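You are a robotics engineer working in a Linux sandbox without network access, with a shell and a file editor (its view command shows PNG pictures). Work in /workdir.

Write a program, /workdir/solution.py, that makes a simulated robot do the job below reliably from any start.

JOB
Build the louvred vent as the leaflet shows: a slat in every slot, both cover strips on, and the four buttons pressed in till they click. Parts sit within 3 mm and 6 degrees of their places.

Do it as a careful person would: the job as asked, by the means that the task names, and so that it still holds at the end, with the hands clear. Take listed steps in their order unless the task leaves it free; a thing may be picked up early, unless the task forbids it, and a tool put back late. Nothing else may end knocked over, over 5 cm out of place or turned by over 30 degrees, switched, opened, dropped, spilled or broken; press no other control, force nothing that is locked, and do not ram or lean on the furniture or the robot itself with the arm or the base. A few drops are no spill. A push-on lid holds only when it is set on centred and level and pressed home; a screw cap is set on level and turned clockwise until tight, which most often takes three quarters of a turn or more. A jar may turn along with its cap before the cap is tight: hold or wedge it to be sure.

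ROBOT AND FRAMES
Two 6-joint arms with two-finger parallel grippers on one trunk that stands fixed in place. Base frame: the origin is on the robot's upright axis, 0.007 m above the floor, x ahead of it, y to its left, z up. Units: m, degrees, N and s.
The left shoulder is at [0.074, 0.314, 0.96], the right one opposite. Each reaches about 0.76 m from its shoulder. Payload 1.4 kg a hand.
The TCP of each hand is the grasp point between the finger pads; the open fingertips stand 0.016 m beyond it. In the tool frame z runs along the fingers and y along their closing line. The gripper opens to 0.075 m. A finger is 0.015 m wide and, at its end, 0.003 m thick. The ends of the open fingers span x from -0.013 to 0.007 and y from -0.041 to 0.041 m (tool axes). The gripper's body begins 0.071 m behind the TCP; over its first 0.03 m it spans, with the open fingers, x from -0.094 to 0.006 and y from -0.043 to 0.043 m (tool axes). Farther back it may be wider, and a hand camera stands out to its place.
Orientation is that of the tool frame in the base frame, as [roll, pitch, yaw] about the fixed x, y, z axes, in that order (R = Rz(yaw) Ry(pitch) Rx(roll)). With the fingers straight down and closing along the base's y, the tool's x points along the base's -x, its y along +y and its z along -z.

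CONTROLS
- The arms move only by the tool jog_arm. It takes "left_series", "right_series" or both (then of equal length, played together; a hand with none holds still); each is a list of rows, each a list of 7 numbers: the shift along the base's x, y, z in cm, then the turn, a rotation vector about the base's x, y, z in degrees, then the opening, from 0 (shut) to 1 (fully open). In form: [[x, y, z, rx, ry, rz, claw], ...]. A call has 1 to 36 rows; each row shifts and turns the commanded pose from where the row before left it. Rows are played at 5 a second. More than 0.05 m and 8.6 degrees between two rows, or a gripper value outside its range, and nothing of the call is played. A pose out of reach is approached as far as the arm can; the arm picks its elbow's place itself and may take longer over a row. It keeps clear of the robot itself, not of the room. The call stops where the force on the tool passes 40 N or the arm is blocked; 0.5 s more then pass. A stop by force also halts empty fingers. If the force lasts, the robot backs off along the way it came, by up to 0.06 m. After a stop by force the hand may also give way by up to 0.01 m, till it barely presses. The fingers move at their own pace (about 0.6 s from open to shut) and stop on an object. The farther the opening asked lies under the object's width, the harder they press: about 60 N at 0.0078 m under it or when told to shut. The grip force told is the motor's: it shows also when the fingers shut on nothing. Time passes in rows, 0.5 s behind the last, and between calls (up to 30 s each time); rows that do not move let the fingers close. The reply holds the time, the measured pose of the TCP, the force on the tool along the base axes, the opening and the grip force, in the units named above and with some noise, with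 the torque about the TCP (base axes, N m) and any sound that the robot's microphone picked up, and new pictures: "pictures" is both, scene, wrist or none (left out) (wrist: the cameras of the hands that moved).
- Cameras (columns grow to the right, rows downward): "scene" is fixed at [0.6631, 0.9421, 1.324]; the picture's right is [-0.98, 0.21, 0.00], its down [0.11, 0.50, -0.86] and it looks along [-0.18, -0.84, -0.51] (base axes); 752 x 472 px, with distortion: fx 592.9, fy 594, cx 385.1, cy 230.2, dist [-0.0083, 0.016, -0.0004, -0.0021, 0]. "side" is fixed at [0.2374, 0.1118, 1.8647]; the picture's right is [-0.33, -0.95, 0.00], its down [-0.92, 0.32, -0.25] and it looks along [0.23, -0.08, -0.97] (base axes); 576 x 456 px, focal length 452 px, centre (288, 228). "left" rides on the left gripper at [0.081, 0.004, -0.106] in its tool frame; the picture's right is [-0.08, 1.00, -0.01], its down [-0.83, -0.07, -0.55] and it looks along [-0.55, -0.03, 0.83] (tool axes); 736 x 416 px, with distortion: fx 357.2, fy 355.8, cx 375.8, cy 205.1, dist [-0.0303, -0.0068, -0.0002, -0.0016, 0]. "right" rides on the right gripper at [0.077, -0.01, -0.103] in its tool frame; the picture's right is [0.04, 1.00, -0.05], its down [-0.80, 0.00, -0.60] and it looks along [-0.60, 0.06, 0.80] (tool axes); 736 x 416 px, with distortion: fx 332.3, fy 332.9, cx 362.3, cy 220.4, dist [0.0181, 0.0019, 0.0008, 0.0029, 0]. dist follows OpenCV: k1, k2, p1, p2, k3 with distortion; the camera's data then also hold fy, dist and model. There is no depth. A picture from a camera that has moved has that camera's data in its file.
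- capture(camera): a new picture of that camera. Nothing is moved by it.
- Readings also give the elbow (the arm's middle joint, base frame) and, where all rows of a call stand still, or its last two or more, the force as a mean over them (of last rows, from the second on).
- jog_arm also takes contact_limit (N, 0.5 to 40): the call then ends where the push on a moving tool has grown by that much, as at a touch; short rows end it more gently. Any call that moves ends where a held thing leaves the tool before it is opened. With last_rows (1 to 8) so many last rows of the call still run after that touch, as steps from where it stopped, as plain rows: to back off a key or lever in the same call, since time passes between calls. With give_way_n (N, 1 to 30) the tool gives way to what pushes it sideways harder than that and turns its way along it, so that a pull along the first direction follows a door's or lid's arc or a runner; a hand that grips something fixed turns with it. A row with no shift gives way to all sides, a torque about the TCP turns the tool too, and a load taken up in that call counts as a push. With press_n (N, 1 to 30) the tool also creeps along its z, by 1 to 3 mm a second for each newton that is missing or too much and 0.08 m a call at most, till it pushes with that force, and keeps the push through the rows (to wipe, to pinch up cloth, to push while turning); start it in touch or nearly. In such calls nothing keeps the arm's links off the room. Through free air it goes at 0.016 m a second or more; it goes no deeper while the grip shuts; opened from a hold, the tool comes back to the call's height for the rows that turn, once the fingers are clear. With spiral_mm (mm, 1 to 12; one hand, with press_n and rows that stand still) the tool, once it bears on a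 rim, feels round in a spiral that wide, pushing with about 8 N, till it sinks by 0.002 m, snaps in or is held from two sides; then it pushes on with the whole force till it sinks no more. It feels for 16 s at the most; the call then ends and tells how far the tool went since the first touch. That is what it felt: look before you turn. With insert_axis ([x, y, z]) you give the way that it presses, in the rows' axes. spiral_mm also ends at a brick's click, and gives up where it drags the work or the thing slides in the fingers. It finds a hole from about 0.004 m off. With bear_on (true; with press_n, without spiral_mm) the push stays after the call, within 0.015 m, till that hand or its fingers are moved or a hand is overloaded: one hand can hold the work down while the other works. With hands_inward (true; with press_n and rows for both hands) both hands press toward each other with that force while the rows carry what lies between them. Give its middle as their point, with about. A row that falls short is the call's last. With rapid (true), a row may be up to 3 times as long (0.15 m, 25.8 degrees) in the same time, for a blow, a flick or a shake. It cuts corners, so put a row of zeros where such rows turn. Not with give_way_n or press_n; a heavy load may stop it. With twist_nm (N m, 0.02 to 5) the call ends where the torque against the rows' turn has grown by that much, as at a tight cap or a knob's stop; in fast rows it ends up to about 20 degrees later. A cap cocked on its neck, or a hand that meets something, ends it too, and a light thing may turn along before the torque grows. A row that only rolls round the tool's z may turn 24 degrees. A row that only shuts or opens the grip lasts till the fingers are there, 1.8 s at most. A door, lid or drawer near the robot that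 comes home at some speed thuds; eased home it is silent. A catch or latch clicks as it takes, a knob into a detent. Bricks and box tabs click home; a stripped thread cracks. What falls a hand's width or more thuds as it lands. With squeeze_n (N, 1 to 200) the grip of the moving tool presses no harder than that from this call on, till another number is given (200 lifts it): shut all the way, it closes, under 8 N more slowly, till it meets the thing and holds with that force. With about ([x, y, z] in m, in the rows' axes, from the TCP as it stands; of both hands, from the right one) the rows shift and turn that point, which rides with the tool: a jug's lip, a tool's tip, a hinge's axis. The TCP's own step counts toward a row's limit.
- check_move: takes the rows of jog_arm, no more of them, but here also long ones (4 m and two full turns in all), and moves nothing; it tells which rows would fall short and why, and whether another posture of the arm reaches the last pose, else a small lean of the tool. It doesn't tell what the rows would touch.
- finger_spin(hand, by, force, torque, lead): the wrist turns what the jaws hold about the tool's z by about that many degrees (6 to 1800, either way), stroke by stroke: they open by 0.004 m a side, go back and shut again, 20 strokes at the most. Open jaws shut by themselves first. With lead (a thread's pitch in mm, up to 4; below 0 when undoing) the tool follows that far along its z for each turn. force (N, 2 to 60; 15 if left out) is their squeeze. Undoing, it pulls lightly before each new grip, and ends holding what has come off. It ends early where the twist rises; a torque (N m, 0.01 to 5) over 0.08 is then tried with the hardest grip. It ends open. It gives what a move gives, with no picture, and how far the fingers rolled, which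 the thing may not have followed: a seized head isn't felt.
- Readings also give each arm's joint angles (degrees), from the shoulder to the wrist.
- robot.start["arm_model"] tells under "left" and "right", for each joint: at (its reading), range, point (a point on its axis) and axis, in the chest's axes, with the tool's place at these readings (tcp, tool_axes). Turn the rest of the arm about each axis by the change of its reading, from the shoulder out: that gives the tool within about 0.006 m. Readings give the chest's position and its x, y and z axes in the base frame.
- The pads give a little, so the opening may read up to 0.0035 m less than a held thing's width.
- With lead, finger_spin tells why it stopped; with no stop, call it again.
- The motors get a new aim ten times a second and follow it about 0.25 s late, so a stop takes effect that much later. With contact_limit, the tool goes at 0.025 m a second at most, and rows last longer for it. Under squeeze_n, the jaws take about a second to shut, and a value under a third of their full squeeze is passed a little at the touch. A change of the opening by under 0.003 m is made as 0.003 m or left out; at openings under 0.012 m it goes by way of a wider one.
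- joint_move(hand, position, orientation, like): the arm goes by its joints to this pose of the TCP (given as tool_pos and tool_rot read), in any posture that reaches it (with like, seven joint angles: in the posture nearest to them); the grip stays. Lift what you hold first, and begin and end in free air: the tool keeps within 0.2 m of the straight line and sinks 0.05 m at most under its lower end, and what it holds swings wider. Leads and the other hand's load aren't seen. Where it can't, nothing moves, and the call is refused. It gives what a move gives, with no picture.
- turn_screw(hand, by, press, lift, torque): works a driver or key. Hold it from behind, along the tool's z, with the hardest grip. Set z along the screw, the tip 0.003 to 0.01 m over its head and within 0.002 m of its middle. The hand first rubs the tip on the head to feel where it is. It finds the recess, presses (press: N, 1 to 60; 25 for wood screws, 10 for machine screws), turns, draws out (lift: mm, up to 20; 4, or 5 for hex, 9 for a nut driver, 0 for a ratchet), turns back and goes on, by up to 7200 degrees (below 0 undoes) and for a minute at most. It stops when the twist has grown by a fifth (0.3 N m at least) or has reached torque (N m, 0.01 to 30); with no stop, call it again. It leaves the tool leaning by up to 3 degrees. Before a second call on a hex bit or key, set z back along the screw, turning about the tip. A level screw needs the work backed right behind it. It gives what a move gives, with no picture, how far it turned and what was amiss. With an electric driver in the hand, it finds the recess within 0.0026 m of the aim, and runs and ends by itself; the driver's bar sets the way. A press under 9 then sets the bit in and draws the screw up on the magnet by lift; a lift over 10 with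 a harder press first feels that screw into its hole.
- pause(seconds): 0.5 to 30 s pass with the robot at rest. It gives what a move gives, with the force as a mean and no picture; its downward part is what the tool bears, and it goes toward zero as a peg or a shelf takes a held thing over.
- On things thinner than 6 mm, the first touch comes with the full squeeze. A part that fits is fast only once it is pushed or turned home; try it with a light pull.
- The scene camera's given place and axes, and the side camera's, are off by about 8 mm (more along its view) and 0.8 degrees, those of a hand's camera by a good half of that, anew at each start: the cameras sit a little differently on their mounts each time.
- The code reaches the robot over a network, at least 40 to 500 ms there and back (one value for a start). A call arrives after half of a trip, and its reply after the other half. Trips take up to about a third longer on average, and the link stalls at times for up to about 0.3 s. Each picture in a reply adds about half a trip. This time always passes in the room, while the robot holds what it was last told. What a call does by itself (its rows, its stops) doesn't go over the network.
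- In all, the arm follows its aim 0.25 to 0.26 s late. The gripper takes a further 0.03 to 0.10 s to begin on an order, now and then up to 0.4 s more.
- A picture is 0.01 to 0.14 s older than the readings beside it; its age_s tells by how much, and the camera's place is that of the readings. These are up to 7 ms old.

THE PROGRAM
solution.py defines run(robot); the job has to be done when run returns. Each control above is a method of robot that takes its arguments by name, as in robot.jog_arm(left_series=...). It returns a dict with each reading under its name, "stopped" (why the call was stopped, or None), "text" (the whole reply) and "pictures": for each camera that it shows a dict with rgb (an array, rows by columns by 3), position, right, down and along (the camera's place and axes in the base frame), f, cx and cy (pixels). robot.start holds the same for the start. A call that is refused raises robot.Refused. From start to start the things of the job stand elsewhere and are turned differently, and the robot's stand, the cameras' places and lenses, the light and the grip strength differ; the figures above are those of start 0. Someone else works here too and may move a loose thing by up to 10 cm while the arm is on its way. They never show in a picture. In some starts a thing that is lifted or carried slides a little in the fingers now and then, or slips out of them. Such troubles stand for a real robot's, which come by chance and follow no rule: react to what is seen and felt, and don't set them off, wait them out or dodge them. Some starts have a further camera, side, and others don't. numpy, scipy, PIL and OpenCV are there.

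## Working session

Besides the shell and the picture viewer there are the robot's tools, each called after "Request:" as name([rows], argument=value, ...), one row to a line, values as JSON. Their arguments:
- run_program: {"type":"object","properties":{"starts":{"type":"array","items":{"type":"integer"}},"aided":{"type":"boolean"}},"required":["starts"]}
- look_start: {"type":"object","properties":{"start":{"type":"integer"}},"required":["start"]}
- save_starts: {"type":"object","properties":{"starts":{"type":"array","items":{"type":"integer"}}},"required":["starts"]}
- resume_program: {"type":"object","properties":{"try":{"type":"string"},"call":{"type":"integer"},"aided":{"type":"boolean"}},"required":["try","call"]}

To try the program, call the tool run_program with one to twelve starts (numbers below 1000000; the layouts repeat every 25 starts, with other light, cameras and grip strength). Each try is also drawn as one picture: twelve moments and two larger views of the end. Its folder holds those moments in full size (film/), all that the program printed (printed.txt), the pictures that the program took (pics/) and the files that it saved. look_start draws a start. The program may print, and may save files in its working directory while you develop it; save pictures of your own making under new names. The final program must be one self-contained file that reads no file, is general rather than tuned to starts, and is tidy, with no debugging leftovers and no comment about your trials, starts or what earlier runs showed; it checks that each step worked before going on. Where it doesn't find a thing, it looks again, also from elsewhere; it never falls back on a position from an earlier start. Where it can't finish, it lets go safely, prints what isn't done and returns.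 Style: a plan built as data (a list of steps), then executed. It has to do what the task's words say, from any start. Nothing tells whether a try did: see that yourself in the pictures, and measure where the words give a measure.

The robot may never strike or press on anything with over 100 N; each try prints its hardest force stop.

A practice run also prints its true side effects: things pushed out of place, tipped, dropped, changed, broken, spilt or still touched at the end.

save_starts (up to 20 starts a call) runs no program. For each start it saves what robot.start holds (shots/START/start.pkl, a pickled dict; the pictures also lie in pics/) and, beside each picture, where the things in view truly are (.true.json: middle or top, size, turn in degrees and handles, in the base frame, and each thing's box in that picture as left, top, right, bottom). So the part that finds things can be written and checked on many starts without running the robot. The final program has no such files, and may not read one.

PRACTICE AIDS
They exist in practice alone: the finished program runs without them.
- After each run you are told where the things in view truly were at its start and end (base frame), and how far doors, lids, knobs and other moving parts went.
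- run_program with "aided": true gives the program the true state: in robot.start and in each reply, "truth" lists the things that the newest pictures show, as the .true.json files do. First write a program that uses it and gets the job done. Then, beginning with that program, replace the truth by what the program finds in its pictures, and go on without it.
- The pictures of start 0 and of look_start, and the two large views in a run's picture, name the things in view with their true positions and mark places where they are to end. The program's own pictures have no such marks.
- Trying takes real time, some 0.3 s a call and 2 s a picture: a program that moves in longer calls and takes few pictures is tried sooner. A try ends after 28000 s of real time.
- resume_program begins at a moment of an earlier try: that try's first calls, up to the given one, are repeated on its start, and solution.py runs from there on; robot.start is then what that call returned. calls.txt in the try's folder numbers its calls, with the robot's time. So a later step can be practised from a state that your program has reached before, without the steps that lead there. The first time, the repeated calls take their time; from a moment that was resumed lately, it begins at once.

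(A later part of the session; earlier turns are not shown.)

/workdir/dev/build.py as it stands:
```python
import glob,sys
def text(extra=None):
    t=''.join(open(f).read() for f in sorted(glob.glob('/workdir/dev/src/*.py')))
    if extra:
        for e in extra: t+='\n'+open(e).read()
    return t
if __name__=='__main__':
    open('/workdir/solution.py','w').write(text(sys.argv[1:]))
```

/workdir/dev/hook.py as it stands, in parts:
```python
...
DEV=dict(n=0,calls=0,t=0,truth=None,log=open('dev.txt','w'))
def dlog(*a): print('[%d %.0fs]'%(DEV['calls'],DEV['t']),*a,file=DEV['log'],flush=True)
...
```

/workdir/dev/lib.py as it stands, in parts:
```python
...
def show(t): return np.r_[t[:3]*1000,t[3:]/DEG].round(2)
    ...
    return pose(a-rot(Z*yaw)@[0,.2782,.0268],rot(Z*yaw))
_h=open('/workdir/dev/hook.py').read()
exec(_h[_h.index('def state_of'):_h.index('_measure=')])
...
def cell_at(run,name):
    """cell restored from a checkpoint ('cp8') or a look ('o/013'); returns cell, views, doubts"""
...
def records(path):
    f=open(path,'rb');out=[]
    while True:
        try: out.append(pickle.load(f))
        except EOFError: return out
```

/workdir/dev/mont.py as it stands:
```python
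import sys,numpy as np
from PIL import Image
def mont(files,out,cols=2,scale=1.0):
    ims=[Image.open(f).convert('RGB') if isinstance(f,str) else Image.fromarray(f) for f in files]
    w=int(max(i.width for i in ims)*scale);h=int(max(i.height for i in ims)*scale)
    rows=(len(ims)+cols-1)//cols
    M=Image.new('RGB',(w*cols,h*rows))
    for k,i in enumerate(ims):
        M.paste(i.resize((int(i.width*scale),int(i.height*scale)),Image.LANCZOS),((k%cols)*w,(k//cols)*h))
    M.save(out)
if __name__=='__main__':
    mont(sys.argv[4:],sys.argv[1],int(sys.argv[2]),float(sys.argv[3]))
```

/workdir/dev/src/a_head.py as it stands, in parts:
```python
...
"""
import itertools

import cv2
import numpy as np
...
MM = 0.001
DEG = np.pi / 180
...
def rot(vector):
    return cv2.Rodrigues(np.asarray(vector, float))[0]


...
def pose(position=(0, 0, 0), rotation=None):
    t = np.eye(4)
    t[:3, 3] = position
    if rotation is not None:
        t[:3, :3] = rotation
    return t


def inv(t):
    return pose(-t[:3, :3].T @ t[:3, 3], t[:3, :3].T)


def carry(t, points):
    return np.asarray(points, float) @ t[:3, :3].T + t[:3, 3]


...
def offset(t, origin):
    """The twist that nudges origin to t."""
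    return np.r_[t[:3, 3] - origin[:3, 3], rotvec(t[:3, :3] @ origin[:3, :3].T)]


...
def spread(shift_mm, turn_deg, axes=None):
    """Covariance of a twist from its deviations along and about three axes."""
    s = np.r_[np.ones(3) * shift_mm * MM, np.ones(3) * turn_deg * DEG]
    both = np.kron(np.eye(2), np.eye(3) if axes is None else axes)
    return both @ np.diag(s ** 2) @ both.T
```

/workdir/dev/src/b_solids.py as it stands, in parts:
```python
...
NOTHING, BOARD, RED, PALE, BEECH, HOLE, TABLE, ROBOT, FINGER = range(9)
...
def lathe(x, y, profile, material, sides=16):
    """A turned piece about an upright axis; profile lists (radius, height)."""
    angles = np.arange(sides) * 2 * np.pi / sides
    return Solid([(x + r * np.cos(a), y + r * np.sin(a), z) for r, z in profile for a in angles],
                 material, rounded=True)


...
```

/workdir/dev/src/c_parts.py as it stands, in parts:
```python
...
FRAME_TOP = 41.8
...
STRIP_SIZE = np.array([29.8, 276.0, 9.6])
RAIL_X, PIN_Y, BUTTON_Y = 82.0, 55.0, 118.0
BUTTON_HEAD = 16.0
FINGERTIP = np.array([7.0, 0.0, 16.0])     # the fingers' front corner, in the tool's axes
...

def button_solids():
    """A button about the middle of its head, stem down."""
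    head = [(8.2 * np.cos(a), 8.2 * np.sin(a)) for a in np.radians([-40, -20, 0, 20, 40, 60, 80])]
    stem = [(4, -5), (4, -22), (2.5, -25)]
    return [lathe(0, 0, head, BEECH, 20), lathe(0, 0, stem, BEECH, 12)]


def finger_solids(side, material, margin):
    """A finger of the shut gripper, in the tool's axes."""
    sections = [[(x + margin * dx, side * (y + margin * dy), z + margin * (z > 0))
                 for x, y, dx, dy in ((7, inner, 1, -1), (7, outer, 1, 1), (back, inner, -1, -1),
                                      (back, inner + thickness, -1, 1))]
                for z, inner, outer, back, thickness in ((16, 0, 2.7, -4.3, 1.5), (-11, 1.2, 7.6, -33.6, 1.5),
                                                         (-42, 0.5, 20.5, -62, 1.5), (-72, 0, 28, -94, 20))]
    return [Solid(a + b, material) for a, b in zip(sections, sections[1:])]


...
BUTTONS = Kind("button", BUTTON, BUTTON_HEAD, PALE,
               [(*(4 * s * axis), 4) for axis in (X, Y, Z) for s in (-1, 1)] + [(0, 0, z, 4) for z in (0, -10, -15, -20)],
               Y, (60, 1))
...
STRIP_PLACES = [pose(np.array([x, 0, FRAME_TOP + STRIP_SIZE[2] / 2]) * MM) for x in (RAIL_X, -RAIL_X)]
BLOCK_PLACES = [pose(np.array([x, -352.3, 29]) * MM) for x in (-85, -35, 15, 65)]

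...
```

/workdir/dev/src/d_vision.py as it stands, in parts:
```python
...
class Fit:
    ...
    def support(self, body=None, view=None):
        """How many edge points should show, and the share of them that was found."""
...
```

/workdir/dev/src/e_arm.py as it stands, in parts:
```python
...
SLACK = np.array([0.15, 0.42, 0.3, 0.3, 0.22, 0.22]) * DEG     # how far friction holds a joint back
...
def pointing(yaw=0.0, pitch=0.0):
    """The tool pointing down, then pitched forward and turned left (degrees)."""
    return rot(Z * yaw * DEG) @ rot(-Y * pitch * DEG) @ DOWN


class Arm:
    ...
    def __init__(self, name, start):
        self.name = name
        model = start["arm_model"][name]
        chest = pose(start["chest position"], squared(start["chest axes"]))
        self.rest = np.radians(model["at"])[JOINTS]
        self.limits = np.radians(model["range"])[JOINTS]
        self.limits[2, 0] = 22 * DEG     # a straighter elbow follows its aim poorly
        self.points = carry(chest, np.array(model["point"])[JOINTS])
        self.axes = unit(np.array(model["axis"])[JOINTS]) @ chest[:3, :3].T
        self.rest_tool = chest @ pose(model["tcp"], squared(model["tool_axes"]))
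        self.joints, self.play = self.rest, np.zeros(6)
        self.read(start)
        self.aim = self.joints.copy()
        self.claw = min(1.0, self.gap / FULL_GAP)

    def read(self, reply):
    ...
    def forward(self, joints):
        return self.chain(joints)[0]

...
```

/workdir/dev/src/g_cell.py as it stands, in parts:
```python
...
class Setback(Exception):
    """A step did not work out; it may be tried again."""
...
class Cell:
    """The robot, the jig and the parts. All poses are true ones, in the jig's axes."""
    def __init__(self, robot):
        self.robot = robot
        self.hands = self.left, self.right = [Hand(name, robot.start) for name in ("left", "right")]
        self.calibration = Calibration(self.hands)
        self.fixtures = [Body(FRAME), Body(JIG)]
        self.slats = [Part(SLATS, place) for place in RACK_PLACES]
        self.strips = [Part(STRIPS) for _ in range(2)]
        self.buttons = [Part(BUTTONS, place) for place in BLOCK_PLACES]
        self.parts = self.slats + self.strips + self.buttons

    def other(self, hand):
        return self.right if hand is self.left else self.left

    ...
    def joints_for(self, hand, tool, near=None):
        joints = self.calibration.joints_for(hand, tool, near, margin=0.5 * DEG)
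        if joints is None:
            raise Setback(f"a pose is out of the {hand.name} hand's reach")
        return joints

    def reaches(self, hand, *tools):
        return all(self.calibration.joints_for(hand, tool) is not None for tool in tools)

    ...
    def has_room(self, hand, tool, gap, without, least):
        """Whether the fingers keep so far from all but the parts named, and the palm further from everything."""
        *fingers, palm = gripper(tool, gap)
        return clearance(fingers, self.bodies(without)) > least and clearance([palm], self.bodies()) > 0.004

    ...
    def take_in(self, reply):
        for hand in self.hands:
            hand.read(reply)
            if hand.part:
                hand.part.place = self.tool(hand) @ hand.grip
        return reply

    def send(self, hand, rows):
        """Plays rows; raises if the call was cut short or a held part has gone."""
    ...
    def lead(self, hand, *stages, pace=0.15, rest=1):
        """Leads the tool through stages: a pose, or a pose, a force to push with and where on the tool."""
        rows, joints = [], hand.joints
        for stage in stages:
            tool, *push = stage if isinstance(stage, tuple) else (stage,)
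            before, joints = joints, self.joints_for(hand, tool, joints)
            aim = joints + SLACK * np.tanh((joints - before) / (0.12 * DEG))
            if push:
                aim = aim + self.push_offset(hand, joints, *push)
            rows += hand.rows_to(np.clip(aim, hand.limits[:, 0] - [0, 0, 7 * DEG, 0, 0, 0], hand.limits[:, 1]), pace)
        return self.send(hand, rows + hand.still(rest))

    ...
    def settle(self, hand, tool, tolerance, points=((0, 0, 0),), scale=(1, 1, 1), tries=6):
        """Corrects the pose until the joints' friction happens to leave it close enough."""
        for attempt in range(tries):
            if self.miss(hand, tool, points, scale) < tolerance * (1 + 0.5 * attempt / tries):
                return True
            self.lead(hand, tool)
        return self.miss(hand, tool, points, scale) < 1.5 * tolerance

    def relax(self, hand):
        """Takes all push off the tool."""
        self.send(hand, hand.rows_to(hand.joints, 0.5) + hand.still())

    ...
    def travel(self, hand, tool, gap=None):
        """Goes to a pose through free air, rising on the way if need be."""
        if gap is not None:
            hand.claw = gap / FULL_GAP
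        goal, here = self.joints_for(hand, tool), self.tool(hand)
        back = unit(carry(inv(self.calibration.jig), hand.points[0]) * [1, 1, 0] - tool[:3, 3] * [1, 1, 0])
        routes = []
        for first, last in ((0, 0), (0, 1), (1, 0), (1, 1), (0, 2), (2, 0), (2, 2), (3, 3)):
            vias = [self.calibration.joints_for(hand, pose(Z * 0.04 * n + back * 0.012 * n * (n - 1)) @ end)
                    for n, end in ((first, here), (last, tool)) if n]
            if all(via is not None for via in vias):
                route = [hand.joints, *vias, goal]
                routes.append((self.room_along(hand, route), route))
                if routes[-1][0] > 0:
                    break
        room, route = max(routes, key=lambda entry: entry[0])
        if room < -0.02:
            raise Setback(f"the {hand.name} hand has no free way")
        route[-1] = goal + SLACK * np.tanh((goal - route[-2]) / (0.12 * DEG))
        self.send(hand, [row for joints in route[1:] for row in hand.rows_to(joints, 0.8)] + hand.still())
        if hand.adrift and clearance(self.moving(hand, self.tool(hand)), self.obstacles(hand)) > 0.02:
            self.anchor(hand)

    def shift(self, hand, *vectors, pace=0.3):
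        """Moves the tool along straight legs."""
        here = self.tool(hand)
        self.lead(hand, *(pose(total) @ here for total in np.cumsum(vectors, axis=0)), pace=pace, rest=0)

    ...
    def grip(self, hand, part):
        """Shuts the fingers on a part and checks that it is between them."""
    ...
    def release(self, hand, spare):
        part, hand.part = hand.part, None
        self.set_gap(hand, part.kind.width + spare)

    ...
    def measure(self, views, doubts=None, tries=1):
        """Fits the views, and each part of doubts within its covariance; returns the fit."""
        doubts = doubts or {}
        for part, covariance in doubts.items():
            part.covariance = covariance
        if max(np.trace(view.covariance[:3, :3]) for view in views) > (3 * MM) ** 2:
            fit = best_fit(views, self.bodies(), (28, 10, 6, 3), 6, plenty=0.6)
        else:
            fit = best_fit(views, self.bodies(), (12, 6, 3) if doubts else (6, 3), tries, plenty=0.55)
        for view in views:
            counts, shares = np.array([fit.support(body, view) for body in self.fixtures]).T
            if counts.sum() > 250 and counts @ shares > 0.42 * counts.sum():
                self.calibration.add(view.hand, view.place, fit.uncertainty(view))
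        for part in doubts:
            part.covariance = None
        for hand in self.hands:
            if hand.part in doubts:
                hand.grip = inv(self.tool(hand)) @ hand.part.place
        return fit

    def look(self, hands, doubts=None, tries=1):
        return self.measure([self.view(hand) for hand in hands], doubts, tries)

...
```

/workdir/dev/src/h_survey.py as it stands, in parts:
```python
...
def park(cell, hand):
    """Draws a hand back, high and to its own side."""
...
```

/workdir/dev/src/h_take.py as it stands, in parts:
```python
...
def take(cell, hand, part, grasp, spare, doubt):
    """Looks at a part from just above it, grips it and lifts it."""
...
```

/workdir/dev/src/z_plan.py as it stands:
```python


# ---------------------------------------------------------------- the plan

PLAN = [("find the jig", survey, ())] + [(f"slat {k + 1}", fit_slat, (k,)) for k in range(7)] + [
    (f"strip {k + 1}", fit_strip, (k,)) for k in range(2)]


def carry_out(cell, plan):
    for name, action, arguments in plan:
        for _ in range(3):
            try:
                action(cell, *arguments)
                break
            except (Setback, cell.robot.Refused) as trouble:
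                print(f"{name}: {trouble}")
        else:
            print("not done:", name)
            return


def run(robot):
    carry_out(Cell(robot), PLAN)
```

```bash
cd /workdir && python3 - <<'E'
p='/workdir/dev/src/c_parts.py';s=open(p).read()
a=s.index('def button_solids');b=s.index('def finger_solids')
s=s[:a]+'''def button_solids():
    """A button about the middle of its head's underside, stem down."""
    head = [(8, 0), (8, 6.5), (7.4, 9), (6, 11.2), (3.5, 12.7)]
    stem = [(4, 0), (4, 3 - BUTTON_STEM), (3.3, 1 - BUTTON_STEM), (2, -BUTTON_STEM)]
    return [lathe(0, 0, head, BEECH, 20), lathe(0, 0, stem, BEECH, 12)]


'''+s[b:]
s=s.replace("BUTTON_HEAD = 16.0","BUTTON_HEAD, BUTTON_STEM = 16.0, 20.0")
s=s.replace("[(*(4 * s * axis), 4) for axis in (X, Y, Z) for s in (-1, 1)] + [(0, 0, z, 4) for z in (0, -10, -15, -20)]","[(x, y, 4, 4) for x in (-3, 3) for y in (-3, 3)] + [(0, 0, z, 4) for z in (9, -4, -10, -16)]")
s=s.replace("[x, -352.3, 29]","[x, -352.3, 24]")
s=s.replace("BLOCK_PLACES =","""BUTTON_PLACES = [pose(np.array([x, y, FRAME_TOP + STRIP_SIZE[2]]) * MM)
                 for x in (RAIL_X, -RAIL_X) for y in (BUTTON_Y, -BUTTON_Y)]
BLOCK_PLACES =""")
open(p,'w').write(s)
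p='/workdir/dev/src/g_cell.py';s=open(p).read()
s=s.replace("aim = joints + SLACK * np.tanh((joints - before) / (0.12 * DEG))","aim = joints + hand.trim + SLACK * np.tanh((joints - before) / (0.12 * DEG))")
s=s.replace("""                return True
            self.lead(hand, tool)
""","""                return True
            short = self.joints_for(hand, tool, hand.joints) - hand.joints
            hand.trim = np.clip(hand.trim + 0.35 * short, -0.5 * DEG, 0.5 * DEG)
            self.lead(hand, tool)
""")
s=s.replace("""        route[-1] = goal + SLACK""","""        hand.trim = hand.trim / 2
        route[-1] = goal + hand.trim + SLACK""")
s=s.replace("""        return reply

""","""        self.clicks += reply["text"].count("click")
        return reply

""",1)
s=s.replace("""        self.parts = self.slats + self.strips + self.buttons
""","""        self.parts = self.slats + self.strips + self.buttons
        self.clicks = 0
""")
open(p,'w').write(s)
p='/workdir/dev/src/e_arm.py';s=open(p).read()
s=s.replace("self.aim = self.joints.copy()","self.aim, self.trim = self.joints.copy(), np.zeros(6)")
open(p,'w').write(s)
p='/workdir/dev/src/z_plan.py';s=open(p).read()
s=s.replace("for k in range(2)]","for k in range(2)] + [\n    (f\"button {k + 1}\", fit_button, (k,)) for k in range(4)]")
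open(p,'w').write(s)
E
cat > dev/src/k_buttons.py <<'E'


# ---------------------------------------------------------------- buttons
# A button's own axes: z up along its stem, from the underside of its head.

BUTTON_TIP = -Z * BUTTON_STEM * MM
PRESS_FORCES = (6, 11, 16, 21, 26, 31)


def head_grasp(pitch):
    """The tool's pose on a button's head, the fingertips just clear of what the head rests on."""
    turn = pointing(0, pitch)
    return pose((np.array([-1.5, 0, 2.5]) - turn @ FINGERTIP) * MM, turn)


def facing(cell, hand, place, grasp, without):
    """The button's place, turned about its stem so that the hand can hold it there; None if it can't."""
    reach = place[:3, 3] - carry(inv(cell.calibration.jig), hand.points[0])
    heading = np.arctan2(reach[1], reach[0]) - np.arctan2(place[1, 0], place[0, 0])
    for turn in (0, -12, 12, -25, 25, -40, 40):
        turned = place @ pose(rotation=rot(Z * (heading + turn * DEG)))
        tool = turned @ grasp
        if cell.reaches(hand, tool, pose(Z * 0.05) @ tool) and cell.has_room(hand, tool, 0.03, without, -0.001):
            return turned


def plan_button(cell, button, goal):
    """A hand that can carry a button to a hole, its steepest grasp, and the two places turned to suit."""
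    for pitch, hand in itertools.product((12, 18, 24, 29, 33, 37, 40, 43, 46, 48), cell.hands):
        grasp = head_grasp(pitch)
        end = facing(cell, hand, goal, grasp, [button])
        start = None if end is None else facing(cell, hand, button.place, grasp, [button])
        if start is not None:
            return hand, grasp, start, end


def button_stage(hand, hole, up, aside=(0, 0), push=0.0):
    """The tool's pose with the held button so far (mm) from its seat, and a push down on its head."""
    return pose(np.r_[aside, up] * MM) @ hole @ inv(hand.grip), -Z * push, hand.grip[:3, 3]


def enter_button(cell, hand, hole):
    """Lowers the held button's stem into a hole, feeling round for it if it lands on the rim."""
    button = hand.part
    cell.travel(hand, button_stage(hand, hole, 30)[0])
    if cell.look([hand], {button: spread(np.array([1, 1, 1.5]), np.array([1.5, 4, 0.1]), button.place[:3, :3])},
                 tries=3).support(button)[1] < 0.25:
        raise Setback("the button in the hand was not made out")
    hover = button_stage(hand, hole, BUTTON_STEM + 3)
    cell.lead(hand, hover)
    cell.settle(hand, hover[0], 1.0 * MM, carry(hand.grip, [BUTTON_TIP]), (1, 1, 0.4))
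    cell.lead(hand, button_stage(hand, hole, 17), button_stage(hand, hole, 10, push=0.7), pace=0.08)
    for radius in (1.5, 3.0, 4.0):
        if button.place[2, 3] - hole[2, 3] < 14 * MM:
            return
        circle = [radius * np.array([np.cos(a), np.sin(a)]) for a in np.arange(7) * np.pi / 3]
        cell.lead(hand, *(button_stage(hand, hole, 14, aside, 0.5) for aside in circle),
                  button_stage(hand, hole, 10, push=0.7), pace=0.08)
    if button.place[2, 3] - hole[2, 3] > 14 * MM:
        cell.shift(hand, Z * 0.025)
        raise Setback("the button did not enter its hole")


def press_button(cell, hand, hole):
    """Pushes the held button down, harder and harder, until it clicks."""
    heard = cell.clicks
    for force in (2,) + PRESS_FORCES:
        cell.lead(hand, button_stage(hand, hole, 0, push=force), pace=0.3, rest=3)
        if cell.clicks > heard:
            break
    cell.lead(hand, button_stage(hand, hole, 0), pace=0.4)
    return cell.clicks > heard


def carry_button(cell, button, plan):
    hand, grasp, button.place, hole = plan
    park(cell, cell.other(hand))
    take(cell, hand, button, grasp, 0.014, spread(1, 0.01))
    enter_button(cell, hand, hole)
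    return hand, hole


def leave_button(cell, hand):
    cell.relax(hand)
    cell.release(hand, 0.012)
    cell.shift(hand, Z * 0.015, Z * 0.03)


def fit_button(cell, index):
    seat = BUTTON_PLACES[index]
    button = next(button for button in cell.buttons if button.known and button.seat is None)
    plan = plan_button(cell, button, seat)
    if plan is None:
        hand, hole = carry_button(cell, button, plan_button(cell, button, BUTTON_PLACES[2]))
        leave_button(cell, hand)
        button.place = hole @ pose(Z * 0.004)
        cell.look([hand], {button: spread(np.array([0.3, 0.3, 4]), 0.01)}, tries=4)
        plan = plan_button(cell, button, seat)
    hand, hole = carry_button(cell, button, plan)
    clicked = press_button(cell, hand, hole)
    leave_button(cell, hand)
    button.place = hole.copy()
    cell.look([hand], {button: spread(np.array([0.3, 0.3, 4]), 0.01)}, tries=4)
    button.seat = seat
E
cat > /tmp/t1.py <<'E'
exec(open('/workdir/dev/lib.py').read())
cell,_,_=cell_at('012_start5','cp10')
for b,p in zip(cell.buttons,BLOCK_PLACES): b.place=p
for h in cell.hands: h.trim=np.zeros(6)
for i,b in enumerate(cell.buttons):
    for g in ([2,0] if i==0 else [i]):
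        t0=time.time();pl=plan_button(cell,b,BUTTON_PLACES[g])
        print(i,g,pl and (pl[0].name,np.degrees(np.arcsin(pl[1][0,2])),[np.degrees(np.arctan2(p[1,0],p[0,0])).round() for p in pl[2:]]),time.time()-t0)
        b.place=BUTTON_PLACES[g]
import pickle
d=pickle.load(open('/workdir/runs/012_start5/cp10.pkl','rb'))
for p,q in zip(d['parts'][9:],BLOCK_PLACES): p['place']=q
pickle.dump(d,open('/workdir/runs/012_start5/cp10.pkl','wb'))
E
python3 /tmp/t1.py; sed -n '52,56p' runs/012_start5/calls.txt; tail -1 runs/012_start5/calls.txt; echo "dict(resume='/workdir/runs/012_start5',step=10)" > dev/cfg.txt; python3 dev/build.py dev/hook.py
```

```text
0 2 ('right', np.float64(29.000000000000004), [np.float64(-9.0), np.float64(43.0)]) 0.21776580810546875
0 0 ('left', np.float64(37.0), [np.float64(-26.0), np.float64(-19.0)]) 0.26569533348083496
1 1 ('right', np.float64(33.0), [np.float64(-9.0), np.float64(16.0)]) 0.2369999885559082
2 2 ('right', np.float64(29.000000000000004), [np.float64(-8.0), np.float64(43.0)]) 0.21158862113952637
3 3 ('right', np.float64(24.000000000000004), [np.float64(-7.0), np.float64(21.0)]) 0.15152239799499512
52 102.6 s jog_arm
53 109.1 s jog_arm
54 110.1 s jog_arm
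55 111.4 s jog_arm
56 114.0 s jog_arm
293 635.2 s capture
```

Request:
resume_program(try="012_start5", call=276, aided=true)

```text
start 5: the program crashed; ended at 683 s after 38 calls; force stops 0; side effects: louvre strip1 is still touched; louvre button0 is still touched; picture: runs/013_start5/film.png
truly, at the start (base frame, m): louvre slat middle [0.565, 0.356, 0.78], turned 90.0 degrees; louvre slat middle [0.565, 0.324, 0.78], turned 90.0 degrees; louvre slat middle [0.565, 0.292, 0.78], turned 90.0 degrees; louvre slat middle [0.565, 0.26, 0.78], turned 90.0 degrees; louvre slat middle [0.565, 0.228, 0.78], turned 90.0 degrees; louvre slat middle [0.565, 0.196, 0.78], turned 90.0 degrees; louvre slat middle [0.565, 0.164, 0.78], turned 90.0 degrees; cover strip middle [0.542, -0.225, 0.766], turned -167.0 degrees; cover strip middle [0.566, -0.294, 0.766], turned -173.0 degrees; beech button middle [0.48, -0.37, 0.772], turned -174.0 degrees; beech button middle [0.53, -0.37, 0.772], turned -72.0 degrees; beech button middle [0.58, -0.37, 0.772], turned 54.0 degrees; beech button middle [0.63, -0.37, 0.772], turned 19.0 degrees
truly, at the end (base frame, m): louvre slat middle [0.566, 0.078, 0.775], turned -90.0 degrees; louvre slat middle [0.566, 0.046, 0.775], turned -90.0 degrees; louvre slat middle [0.566, 0.014, 0.775], turned -90.0 degrees; louvre slat middle [0.566, -0.018, 0.775], turned -90.0 degrees; louvre slat middle [0.566, -0.05, 0.775], turned -90.0 degrees; louvre slat middle [0.566, -0.082, 0.775], turned -90.0 degrees; louvre slat middle [0.566, -0.114, 0.775], turned -90.0 degrees; cover strip middle [0.483, -0.019, 0.8], turned -90.0 degrees; cover strip middle [0.648, -0.018, 0.8], turned -90.0 degrees; beech button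 middle [0.647, 0.1, 0.802], turned -120.0 degrees; beech button middle [0.53, -0.37, 0.772], turned -72.0 degrees; beech button middle [0.58, -0.37, 0.772], turned 54.0 degrees; beech button middle [0.63, -0.37, 0.772], turned 19.0 degrees; louvre frame middle [0.566, -0.018, 0.778], turned -90.0 degrees; louvre jig board middle [0.555, -0.018, 0.754], turned -90.0 degrees; green t-shirt middle [0.715, -0.018, 0.696], its own corners (two of the hem, then the upper outer ends) [[0.348, -0.267, 0.696], [0.348, 0.231, 0.696], [0.897, 0.344, 0.695], [0.898, -0.38, 0.695]], the middle of its top edge [1.028, -0.018, 0.696], 100% lying open
button 1: the left hand was stopped: stopped in row 9 (left hand): the arm was blocked (hand on something outside); the commanded pose is now the measured one
Traceback (most recent call last):
  File "solution.py", line 1674, in run
    try: carry_out(cell,plan)
         ~~~~~~~~~^^^^^^^^^^^
  File "solution.py", line 1577, in carry_out
    action(cell, *arguments)
    ~~~~~~^^^^^^^^^^^^^^^^^^
  File "solution.py", line 1670, in f
    try: return action(cell,*a)
                ~~~~~~^^^^^^^^^
  File "solution.py", line 1553, in fit_button
    hand, hole = carry_button(cell, button, plan_button(cell, button, BUTTON_PLACES[2]))
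                 ~~~~~~~~~~~~^^^^^^^^^^^^^^^^^^^^^^^^^^^^^^^^^^^^^^^^^^^^^^^^^^^^^^^^^^^
  File "solution.py", line 1535, in carry_button
    hand, grasp, button.place, hole = plan
    ^^^^^^^^^^^^^^^^^^^^^^^^^^^^^^^
TypeError: cannot unpack non-iterable NoneType object
```

```bash
cd /workdir && cat runs/013_start5/dev.txt | cut -c1-260
```

```text
[276 0s] STEP 10 button 1
[279 612s]  look 1 right 884 0.65 [ 0.05 -0.05  0.38 -0.02  0.    0.08]
[279 612s]     button [(28, 0.69)] moved [-0.39  0.83 -0.38 -0.   -0.    0.  ] sd [0.75 0.38 0.69]
[280 615s]  lead r take err [-1.6 -0.5 -1.7  0.4  0.4  0.1] F [0.3 0.1 1.2] gap 29.9
[281 616s]  lead r settle err [ 0.4 -1.4 -0.5  0.1 -0.1 -0.1] F [ 0.4  0.1 -1.8] gap 29.9
[282 618s]  grip right True 14.5
[283 620s]  lead r shift err [-0.2  0.   0.5  0.1 -0.1  0.1] F [-0.1  0.  -0.4] gap 14.5
[285 625s]  look 2 right 1115 0.61 [-0.21  0.26 -0.49  0.03  0.05 -0.06]
[285 625s]     button [(25, 0.73)] moved [-0.13 -0.77 -0.45  0.18 -0.5   0.  ] sd [0.68 0.68 0.63]
[286 627s]  lead r enter_button err [-0.8 -0.9  1.7  0.3 -0.   0.1] F [-3.1 -2.2  0.8] gap 14.5
[287 628s]  lead r settle err [-1.2 -0.5  0.4 -0.1 -0.1  0. ] F [-1.6 -1.9 -0.9] gap 14.5
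[288 629s]  lead r settle err [-2.7 -1.5 -2.7 -0.4  0.4  0. ] F [-2.3 -1.9 -0.8] gap 14.5
[289 630s]  lead r settle err [-1.8 -0.7 -2.1 -0.3  0.4  0.2] F [-2.4 -1.9 -0.2] gap 14.5
[290 632s]  lead r settle err [ 0.9 -0.1  0.5  0.  -0.1 -0.2] F [ 1.4  1.6 -0.1] gap 14.5
[291 635s]  lead r enter_button err [-0.4 -0.5 -5.8 -0.   0.2 -0.2] F [-2.  -0.9  0.5] gap 14.5
[294 639s]  lead r shift err [-2.1 -1.9 -8.8 -0.5  0.5  0.1] F [ 1.7  1.6 -0.7] gap 28.4
[295 639s]  look 3 right 1133 0.61 [-0.12  0.17 -0.71  0.05  0.05 -0.1 ]
[295 639s]     button [(26, 0.85)] moved [-0.03  0.01 -1.77 -0.   -0.    0.  ] sd [0.26 0.26 0.44]
[298 650s]  look 4 left 1203 0.68 [-0.83  0.48 -0.62 -0.04 -0.07  0.06]
[298 650s]     button [(30, 0.81)] moved [-0.18 -0.12 -0.06  0.   -0.   -0.  ] sd [0.7  0.47 0.6 ]
[299 652s]  lead l take err [-1.2 -0.4 -1.5 -0.1 -0.  -0.1] F [-0.2  0.3  0.3] gap 29.9
[300 654s]  lead l settle err [-0.1 -0.7  1.4 -0.1  0.2 -0.1] F [-0.9  0.8 -0.4] gap 29.9
[301 655s]  grip left True 14.5
[302 658s]  lead l shift err [ 0.3 -0.8  0.2 -0.   0.  -0.1] F [-3.1  1.3 -0.7] gap 14.5
[304 660s]  look 5 left 694 0.67 [ 0.09  0.02  0.25  0.04 -0.15 -0.  ]
[304 660s]     button [(30, 0.75)] moved [-0.05 -0.33  0.51  0.54  0.9   0.  ] sd [0.86 0.46 0.51]
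[305 662s]  lead l enter_button err [-1.1  0.4 -1.8 -0.1  0.1  0.2] F [ 0.9 -1.7  0.1] gap 14.5
[306 663s]  lead l settle err [-0.5  0.1  0.4  0.1  0.1 -0. ] F [-2.9  0.9 -0.5] gap 14.5
[307 666s]  lead l enter_button err [-0.9 -0.  -3.5  0.1  0.4 -0. ] F [ 0.  -0.4  1.4] gap 14.5
[308 668s]  lead l press_button err [-1.  -0.2  1.4 -0.1  0.  -0.1] F [-0.5  0.   2.8] gap 14.5
[309 670s]  lead l press_button err [-1.3 -0.1 -0.2  0.1  0.6 -0. ] F [-2.1  0.8  6.4] gap 14.5
[310 673s] jog_arm ['heard: snap']
[310 673s]  lead l press_button err [-2.5  0.2 -3.   0.1  0.6 -0. ] F [ 2.4 -0.6 10.3] gap 14.5
[311 675s]  lead l press_button err [-4.2  0.9 -5.2  0.3  1.1 -0. ] F [ 0.  -0.1 14.5] gap 14.5
[312 678s]  lead l press_button err [-6.4  1.4 -8.9  0.5  1.7 -0.2] F [ 0.6 -0.6 18.3] gap 14.5
[313 680s]  lead l press_button err [ -7.5   1.6 -10.7   0.5   1.8  -0.1] F [ 2.2 -0.7 22. ] gap 14.5
[314 683s] jog_arm ['stops so far: 1', 'stopped in row 9 (left hand): the arm was blocked (hand on something outside); the commanded pose is now the measured one']
[314 683s] TROUBLE Setback('the left hand was stopped: stopped in row 9 (left hand): the arm was blocked (hand on something outside); the commanded pose is now the measured one')
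[314 683s] STEP 10 button 1
[314 683s] TROUBLE TypeError('cannot unpack non-iterable NoneType object')
[314 683s] END cpu 5.269636846
```

```bash
cd /workdir
cat > /tmp/t1.py <<'E'
exec(open('/workdir/dev/lib.py').read())
cell,_,_=cell_at('013_start5','cp10');h=cell.left
for r in records('/workdir/runs/013_start5/leads.pkl')[-6:]:
    print(r['q']/DEG,(r['aim']-r['q'])/DEG,show(offset(h.forward(r['aim']),h.forward(r['q']))),r['F'])
print(h.limits.T/DEG)
E
python3 /tmp/t1.py; tail -3 runs/013_start5/calls.txt
```

```text
[19.28 60.3  54.07 26.32 90.31  0.99] [-0.02  1.76  0.03  1.49  0.22 -0.02] [ -9.28   4.14 -21.26   1.26   3.04   0.13] [-0.5   0.01  2.84]
[19.33 61.01 52.79 27.5  90.39  1.11] [-0.07  2.77  1.8   3.59  0.22 -0.12] [-27.87  11.28 -45.18   2.93   7.61   0.09] [-2.1   0.83  6.44]
[19.34 60.72 53.94 26.64 90.4   1.12] [-0.05  4.41  2.54  7.73  0.14 -0.29] [-53.07  19.85 -70.09   5.12  13.77  -0.12] [ 2.36 -0.62 10.27]
[19.37 60.82 54.07 26.91 90.45  1.07] [-0.06  6.58  3.21 11.11  0.05 -0.25] [-78.2   28.48 -95.1    7.08  19.66  -0.13] [ 0.02 -0.1  14.54]
[19.39 61.09 54.18 27.23 90.33  0.94] [-0.07  8.37  4.44 14.41  0.1  -0.07] [-106.29   38.39 -115.5     9.14   25.64    0.04] [ 0.57 -0.57 18.31]
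[19.39 60.99 54.73 26.88 90.28  1.02] [-0.04 10.63  5.23 18.37  0.17  0.  ] [-137.12   49.13 -135.     11.5    32.24    0.1 ] [ 2.22 -0.67 21.98]
[[-148.  -88.   22.  -88.    2. -118.]
 [ 173.  118.  175.   88.  178.  118.]]
312 677.7 s jog_arm
313 680.1 s jog_arm
314 683.1 s jog_arm
```

```bash
cd /workdir && python3 - <<'E'
p='/workdir/dev/src/g_cell.py';s=open(p).read()
s=s.replace('''self.clicks += reply["text"].count("click")''','''self.clicks += len(re.findall("heard:.*(snap|click)", reply["text"]))''')
open(p,'w').write(s)
p='/workdir/dev/src/a_head.py';s=open(p).read()
s=s.replace("import itertools\n","import itertools\nimport re\n")
open(p,'w').write(s)
p='/workdir/dev/src/k_buttons.py';s=open(p).read()
s=s.replace("(6, 11, 16, 21, 26, 31)","(6, 9, 12, 15, 18, 22, 26)")
open(p,'w').write(s)
p='/workdir/dev/hook.py';s=open(p).read()
s=s.replace("""    return fit
Cell.measure""","""    compare_truth(self)
    return fit
def compare_truth(cell):
    tr=DEV['truth'];DEV['truth']=None
    if not tr: return
    if isinstance(tr,dict): tr=tr.get('things',[])
    J=inv(cell.calibration.jig)
    for t in tr:
        kind=[k for k in('slat','strip','button') if k in t['name']]
        if not kind: continue
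        c=carry(J,t['centre']);d=[np.linalg.norm(carry(p.place,[0,0,-.0035 if kind[0]=='button' else 0])-c) for p in cell.parts if p.kind.name==kind[0] and p.known]
        if d and min(d)>.009: dlog('    TRUTH',kind[0],(c*1000).round(),'yaw',t.get('yaw'),'tilt',t.get('tilt'),'size',t.get('size'),'off',round(min(d)*1000))
Cell.measure""")
open(p,'w').write(s)
E
echo "dict()" > dev/cfg.txt; python3 dev/build.py dev/hook.py
```

```text
(no output)
```

Request:
run_program(starts=[0,2,7,10], aided=true)

```text
start 0: the program ran to its end; ended at 310 s after 129 calls; force stops 0; side effects: louvre slat3 is still touched; picture: runs/014_start0/film.png
truly, at the start (base frame, m): louvre slat middle [0.496, 0.471, 0.77], turned 96.0 degrees; louvre slat middle [0.5, 0.439, 0.77], turned 96.0 degrees; louvre slat middle [0.503, 0.407, 0.77], turned 96.0 degrees; louvre slat middle [0.507, 0.375, 0.77], turned 96.0 degrees; louvre slat middle [0.51, 0.343, 0.77], turned 96.0 degrees; louvre slat middle [0.514, 0.312, 0.77], turned 96.0 degrees; louvre slat middle [0.517, 0.28, 0.77], turned 96.0 degrees; cover strip middle [0.562, -0.108, 0.756], turned -170.0 degrees; cover strip middle [0.554, -0.192, 0.756], turned -170.0 degrees; beech button middle [0.491, -0.26, 0.762], turned 94.0 degrees; beech button middle [0.54, -0.255, 0.762], turned -25.0 degrees; beech button middle [0.59, -0.249, 0.762], turned -38.0 degrees; beech button middle [0.64, -0.244, 0.762], turned -54.0 degrees
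truly, at the end (base frame, m): louvre slat middle [0.496, 0.471, 0.77], turned 96.0 degrees; louvre slat middle [0.5, 0.439, 0.77], turned 96.0 degrees; louvre slat middle [0.503, 0.407, 0.77], turned 96.0 degrees; louvre slat middle [0.541, 0.065, 0.825], turned -84.0 degrees; louvre slat middle [0.541, 0.067, 0.765], turned -84.0 degrees; louvre slat middle [0.544, 0.035, 0.765], turned -84.0 degrees; louvre slat middle [0.548, 0.003, 0.765], turned -84.0 degrees; cover strip middle [0.562, -0.108, 0.756], turned -170.0 degrees; cover strip middle [0.554, -0.192, 0.756], turned -170.0 degrees; beech button middle [0.491, -0.26, 0.762], turned 94.0 degrees; beech button middle [0.54, -0.255, 0.762], turned -25.0 degrees; beech button middle [0.59, -0.249, 0.762], turned -38.0 degrees; beech button middle [0.64, -0.244, 0.762], turned -54.0 degrees; louvre frame middle [0.537, 0.099, 0.768], turned -84.0 degrees; louvre jig board middle [0.527, 0.098, 0.744], turned -84.0 degrees; louvre leaflet middle [0.867, 0.023, 0.855], turned -76.0 degrees
slat 4: the left hand has no free way
slat 4: the left hand has no free way
slat 4: the left hand has no free way
not done: slat 4

start 2: the program ran to its end; ended at 598 s after 264 calls; force stops 0; side effects: louvre strip1 is still touched; picture: runs/014_start2/film.png
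truly, at the start (base frame, m): louvre slat middle [0.535, 0.285, 0.782], turned 92.0 degrees; louvre slat middle [0.536, 0.253, 0.782], turned 92.0 degrees; louvre slat middle [0.537, 0.221, 0.782], turned 92.0 degrees; louvre slat middle [0.538, 0.189, 0.782], turned 92.0 degrees; louvre slat middle [0.539, 0.157, 0.782], turned 92.0 degrees; louvre slat middle [0.541, 0.125, 0.782], turned 92.0 degrees; louvre slat middle [0.542, 0.093, 0.782], turned 92.0 degrees; cover strip middle [0.529, -0.289, 0.768], turned 173.0 degrees; cover strip middle [0.523, -0.363, 0.768], turned -177.0 degrees; beech button middle [0.476, -0.443, 0.774], turned -140.0 degrees; beech button middle [0.526, -0.442, 0.774], turned 148.0 degrees; beech button middle [0.576, -0.44, 0.774], turned -162.0 degrees; beech button middle [0.626, -0.438, 0.774], turned 104.0 degrees
truly, at the end (base frame, m): louvre slat middle [0.544, 0.007, 0.781], turned -86.0 degrees; louvre slat middle [0.545, -0.025, 0.781], turned -86.0 degrees; louvre slat middle [0.547, -0.057, 0.781], turned -86.0 degrees; louvre slat middle [0.548, -0.089, 0.781], turned -86.0 degrees; louvre slat middle [0.548, -0.121, 0.782], turned -86.0 degrees; louvre slat middle [0.55, -0.153, 0.782], turned -86.0 degrees; louvre slat middle [0.551, -0.185, 0.782], turned -86.0 degrees; cover strip middle [0.529, -0.289, 0.768], turned 173.0 degrees; cover strip middle [0.628, -0.087, 0.823], turned -88.0 degrees; beech button middle [0.476, -0.443, 0.774], turned -140.0 degrees; beech button middle [0.526, -0.442, 0.774], turned 148.0 degrees; beech button middle [0.576, -0.44, 0.774], turned -162.0 degrees; beech button middle [0.626, -0.438, 0.774], turned 104.0 degrees; louvre frame middle [0.548, -0.089, 0.784], turned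 -88.0 degrees; louvre jig board middle [0.538, -0.089, 0.756], turned -88.0 degrees; louvre leaflet middle [0.878, -0.087, 0.867], turned -87.0 degrees
right 14 [-0.   -0.04  0.01] [ 0.    0.45 -0.89]
strip 1: a pose is out of the right hand's reach
right 14 [-0.   -0.04  0.01] [ 0.    0.54 -0.84]
strip 1: the fingers missed the strip
right 14 [-0.   -0.04  0.01] [ 0.    0.54 -0.84]
strip 1: the strip did not go over its pins
not done: strip 1

start 7: the program crashed; ended at 557 s after 207 calls; force stops 0; side effects: none; picture: runs/014_start7/film.png
truly, at the start (base frame, m): louvre slat middle [0.545, 0.312, 0.777], turned 93.0 degrees; louvre slat middle [0.546, 0.28, 0.777], turned 93.0 degrees; louvre slat middle [0.548, 0.248, 0.777], turned 93.0 degrees; louvre slat middle [0.55, 0.216, 0.777], turned -86.0 degrees; louvre slat middle [0.552, 0.184, 0.777], turned 93.0 degrees; louvre slat middle [0.554, 0.152, 0.777], turned 93.0 degrees; louvre slat middle [0.556, 0.12, 0.777], turned -87.0 degrees; cover strip middle [0.583, -0.263, 0.763], turned -168.0 degrees; cover strip middle [0.579, -0.348, 0.763], turned -171.0 degrees; beech button middle [0.504, -0.418, 0.77], turned 15.0 degrees; beech button middle [0.554, -0.415, 0.77], turned 113.0 degrees; beech button middle [0.604, -0.412, 0.77], turned 172.0 degrees; beech button middle [0.654, -0.409, 0.77], turned 76.0 degrees
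truly, at the end (base frame, m): louvre slat middle [0.562, 0.034, 0.773], turned -87.0 degrees; louvre slat middle [0.564, 0.002, 0.773], turned -87.0 degrees; louvre slat middle [0.566, -0.03, 0.773], turned -87.0 degrees; louvre slat middle [0.568, -0.061, 0.773], turned 93.0 degrees; louvre slat middle [0.57, -0.093, 0.773], turned -87.0 degrees; louvre slat middle [0.572, -0.125, 0.773], turned -87.0 degrees; louvre slat middle [0.574, -0.157, 0.773], turned 93.0 degrees; cover strip middle [0.583, -0.263, 0.763], turned -168.0 degrees; cover strip middle [0.579, -0.348, 0.763], turned -171.0 degrees; beech button middle [0.504, -0.418, 0.77], turned 15.0 degrees; beech button middle [0.554, -0.415, 0.77], turned 113.0 degrees; beech button middle [0.604, -0.412, 0.77], turned 172.0 degrees; beech button middle [0.654, -0.409, 0.77], turned 76.0 degrees; louvre frame middle [0.568, -0.061, 0.776], turned -87.0 degrees; louvre jig board middle [0.557, -0.062, 0.752], turned -87.0 degrees; green t-shirt middle [0.717, -0.052, 0.693], its own corners (two of the hem, then the upper outer ends) [[0.366, -0.323, 0.693], [0.335, 0.174, 0.693], [0.877, 0.32, 0.693], [0.921, -0.403, 0.693]], the middle of its top edge [1.03, -0.033, 0.693], 100% lying open
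Traceback (most recent call last):
  File "solution.py", line 1686, in run
    try: carry_out(cell,plan)
         ~~~~~~~~~^^^^^^^^^^^
  File "solution.py", line 1578, in carry_out
    action(cell, *arguments)
    ~~~~~~^^^^^^^^^^^^^^^^^^
  File "solution.py", line 1682, in f
    try: return action(cell,*a)
                ~~~~~~^^^^^^^^^
  File "solution.py", line 1452, in fit_strip
    strip = next(strip for strip in cell.strips if strip.known and strip.seat is None)
StopIteration

start 10: the program ran to its end; ended at 630 s after 261 calls; force stops 0; side effects: none; picture: runs/014_start10/film.png
truly, at the start (base frame, m): louvre slat middle [0.563, 0.245, 0.773], turned 89.0 degrees; louvre slat middle [0.562, 0.213, 0.773], turned 89.0 degrees; louvre slat middle [0.561, 0.181, 0.773], turned 89.0 degrees; louvre slat middle [0.56, 0.149, 0.773], turned 89.0 degrees; louvre slat middle [0.559, 0.117, 0.773], turned 89.0 degrees; louvre slat middle [0.559, 0.085, 0.773], turned 89.0 degrees; louvre slat middle [0.558, 0.053, 0.773], turned 89.0 degrees; cover strip middle [0.541, -0.323, 0.759], turned 170.0 degrees; cover strip middle [0.55, -0.399, 0.759], turned 175.0 degrees; beech button middle [0.459, -0.479, 0.765], turned 86.0 degrees; beech button middle [0.509, -0.48, 0.765], turned -12.0 degrees; beech button middle [0.559, -0.481, 0.765], turned 64.0 degrees; beech button middle [0.609, -0.483, 0.765], turned 35.0 degrees; louvre frame middle [0.553, -0.129, 0.771], turned -91.0 degrees; louvre jig board middle [0.543, -0.129, 0.747], turned -91.0 degrees
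truly, at the end (base frame, m): louvre slat middle [0.556, -0.034, 0.768], turned -92.0 degrees; louvre slat middle [0.555, -0.066, 0.768], turned -92.0 degrees; louvre slat middle [0.554, -0.098, 0.768], turned -92.0 degrees; louvre slat middle [0.553, -0.13, 0.768], turned -92.0 degrees; louvre slat middle [0.552, -0.162, 0.768], turned -92.0 degrees; louvre slat middle [0.551, -0.193, 0.768], turned -92.0 degrees; louvre slat middle [0.55, -0.225, 0.768], turned -92.0 degrees; cover strip middle [0.635, -0.132, 0.793], turned -92.0 degrees; cover strip middle [0.55, -0.399, 0.759], turned 175.0 degrees; beech button middle [0.459, -0.479, 0.765], turned 86.0 degrees; beech button middle [0.509, -0.48, 0.765], turned -12.0 degrees; beech button middle [0.559, -0.481, 0.765], turned 64.0 degrees; beech button middle [0.609, -0.483, 0.765], turned 35.0 degrees; louvre frame middle [0.553, -0.129, 0.771], turned -92.0 degrees; louvre jig board middle [0.543, -0.129, 0.747], turned -91.0 degrees; green t-shirt middle [0.703, -0.133, 0.689], its own corners (two of the hem, then the upper outer ends) [[0.33, -0.372, 0.689], [0.342, 0.125, 0.689], [0.895, 0.224, 0.688], [0.876, -0.5, 0.688]], the middle of its top edge [1.016, -0.141, 0.689], 100% lying open
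right 14 [ 0.   -0.03  0.01] [ 0.    0.34 -0.94]
strip 1: a pose is out of the right hand's reach
right 14 [ 0.   -0.03  0.01] [ 0.    0.34 -0.94]
strip 1: the fingers missed the strip
right 14 [ 0.   -0.03  0.01] [ 0.    0.34 -0.94]
strip 1: the fingers missed the strip
not done: strip 1
```

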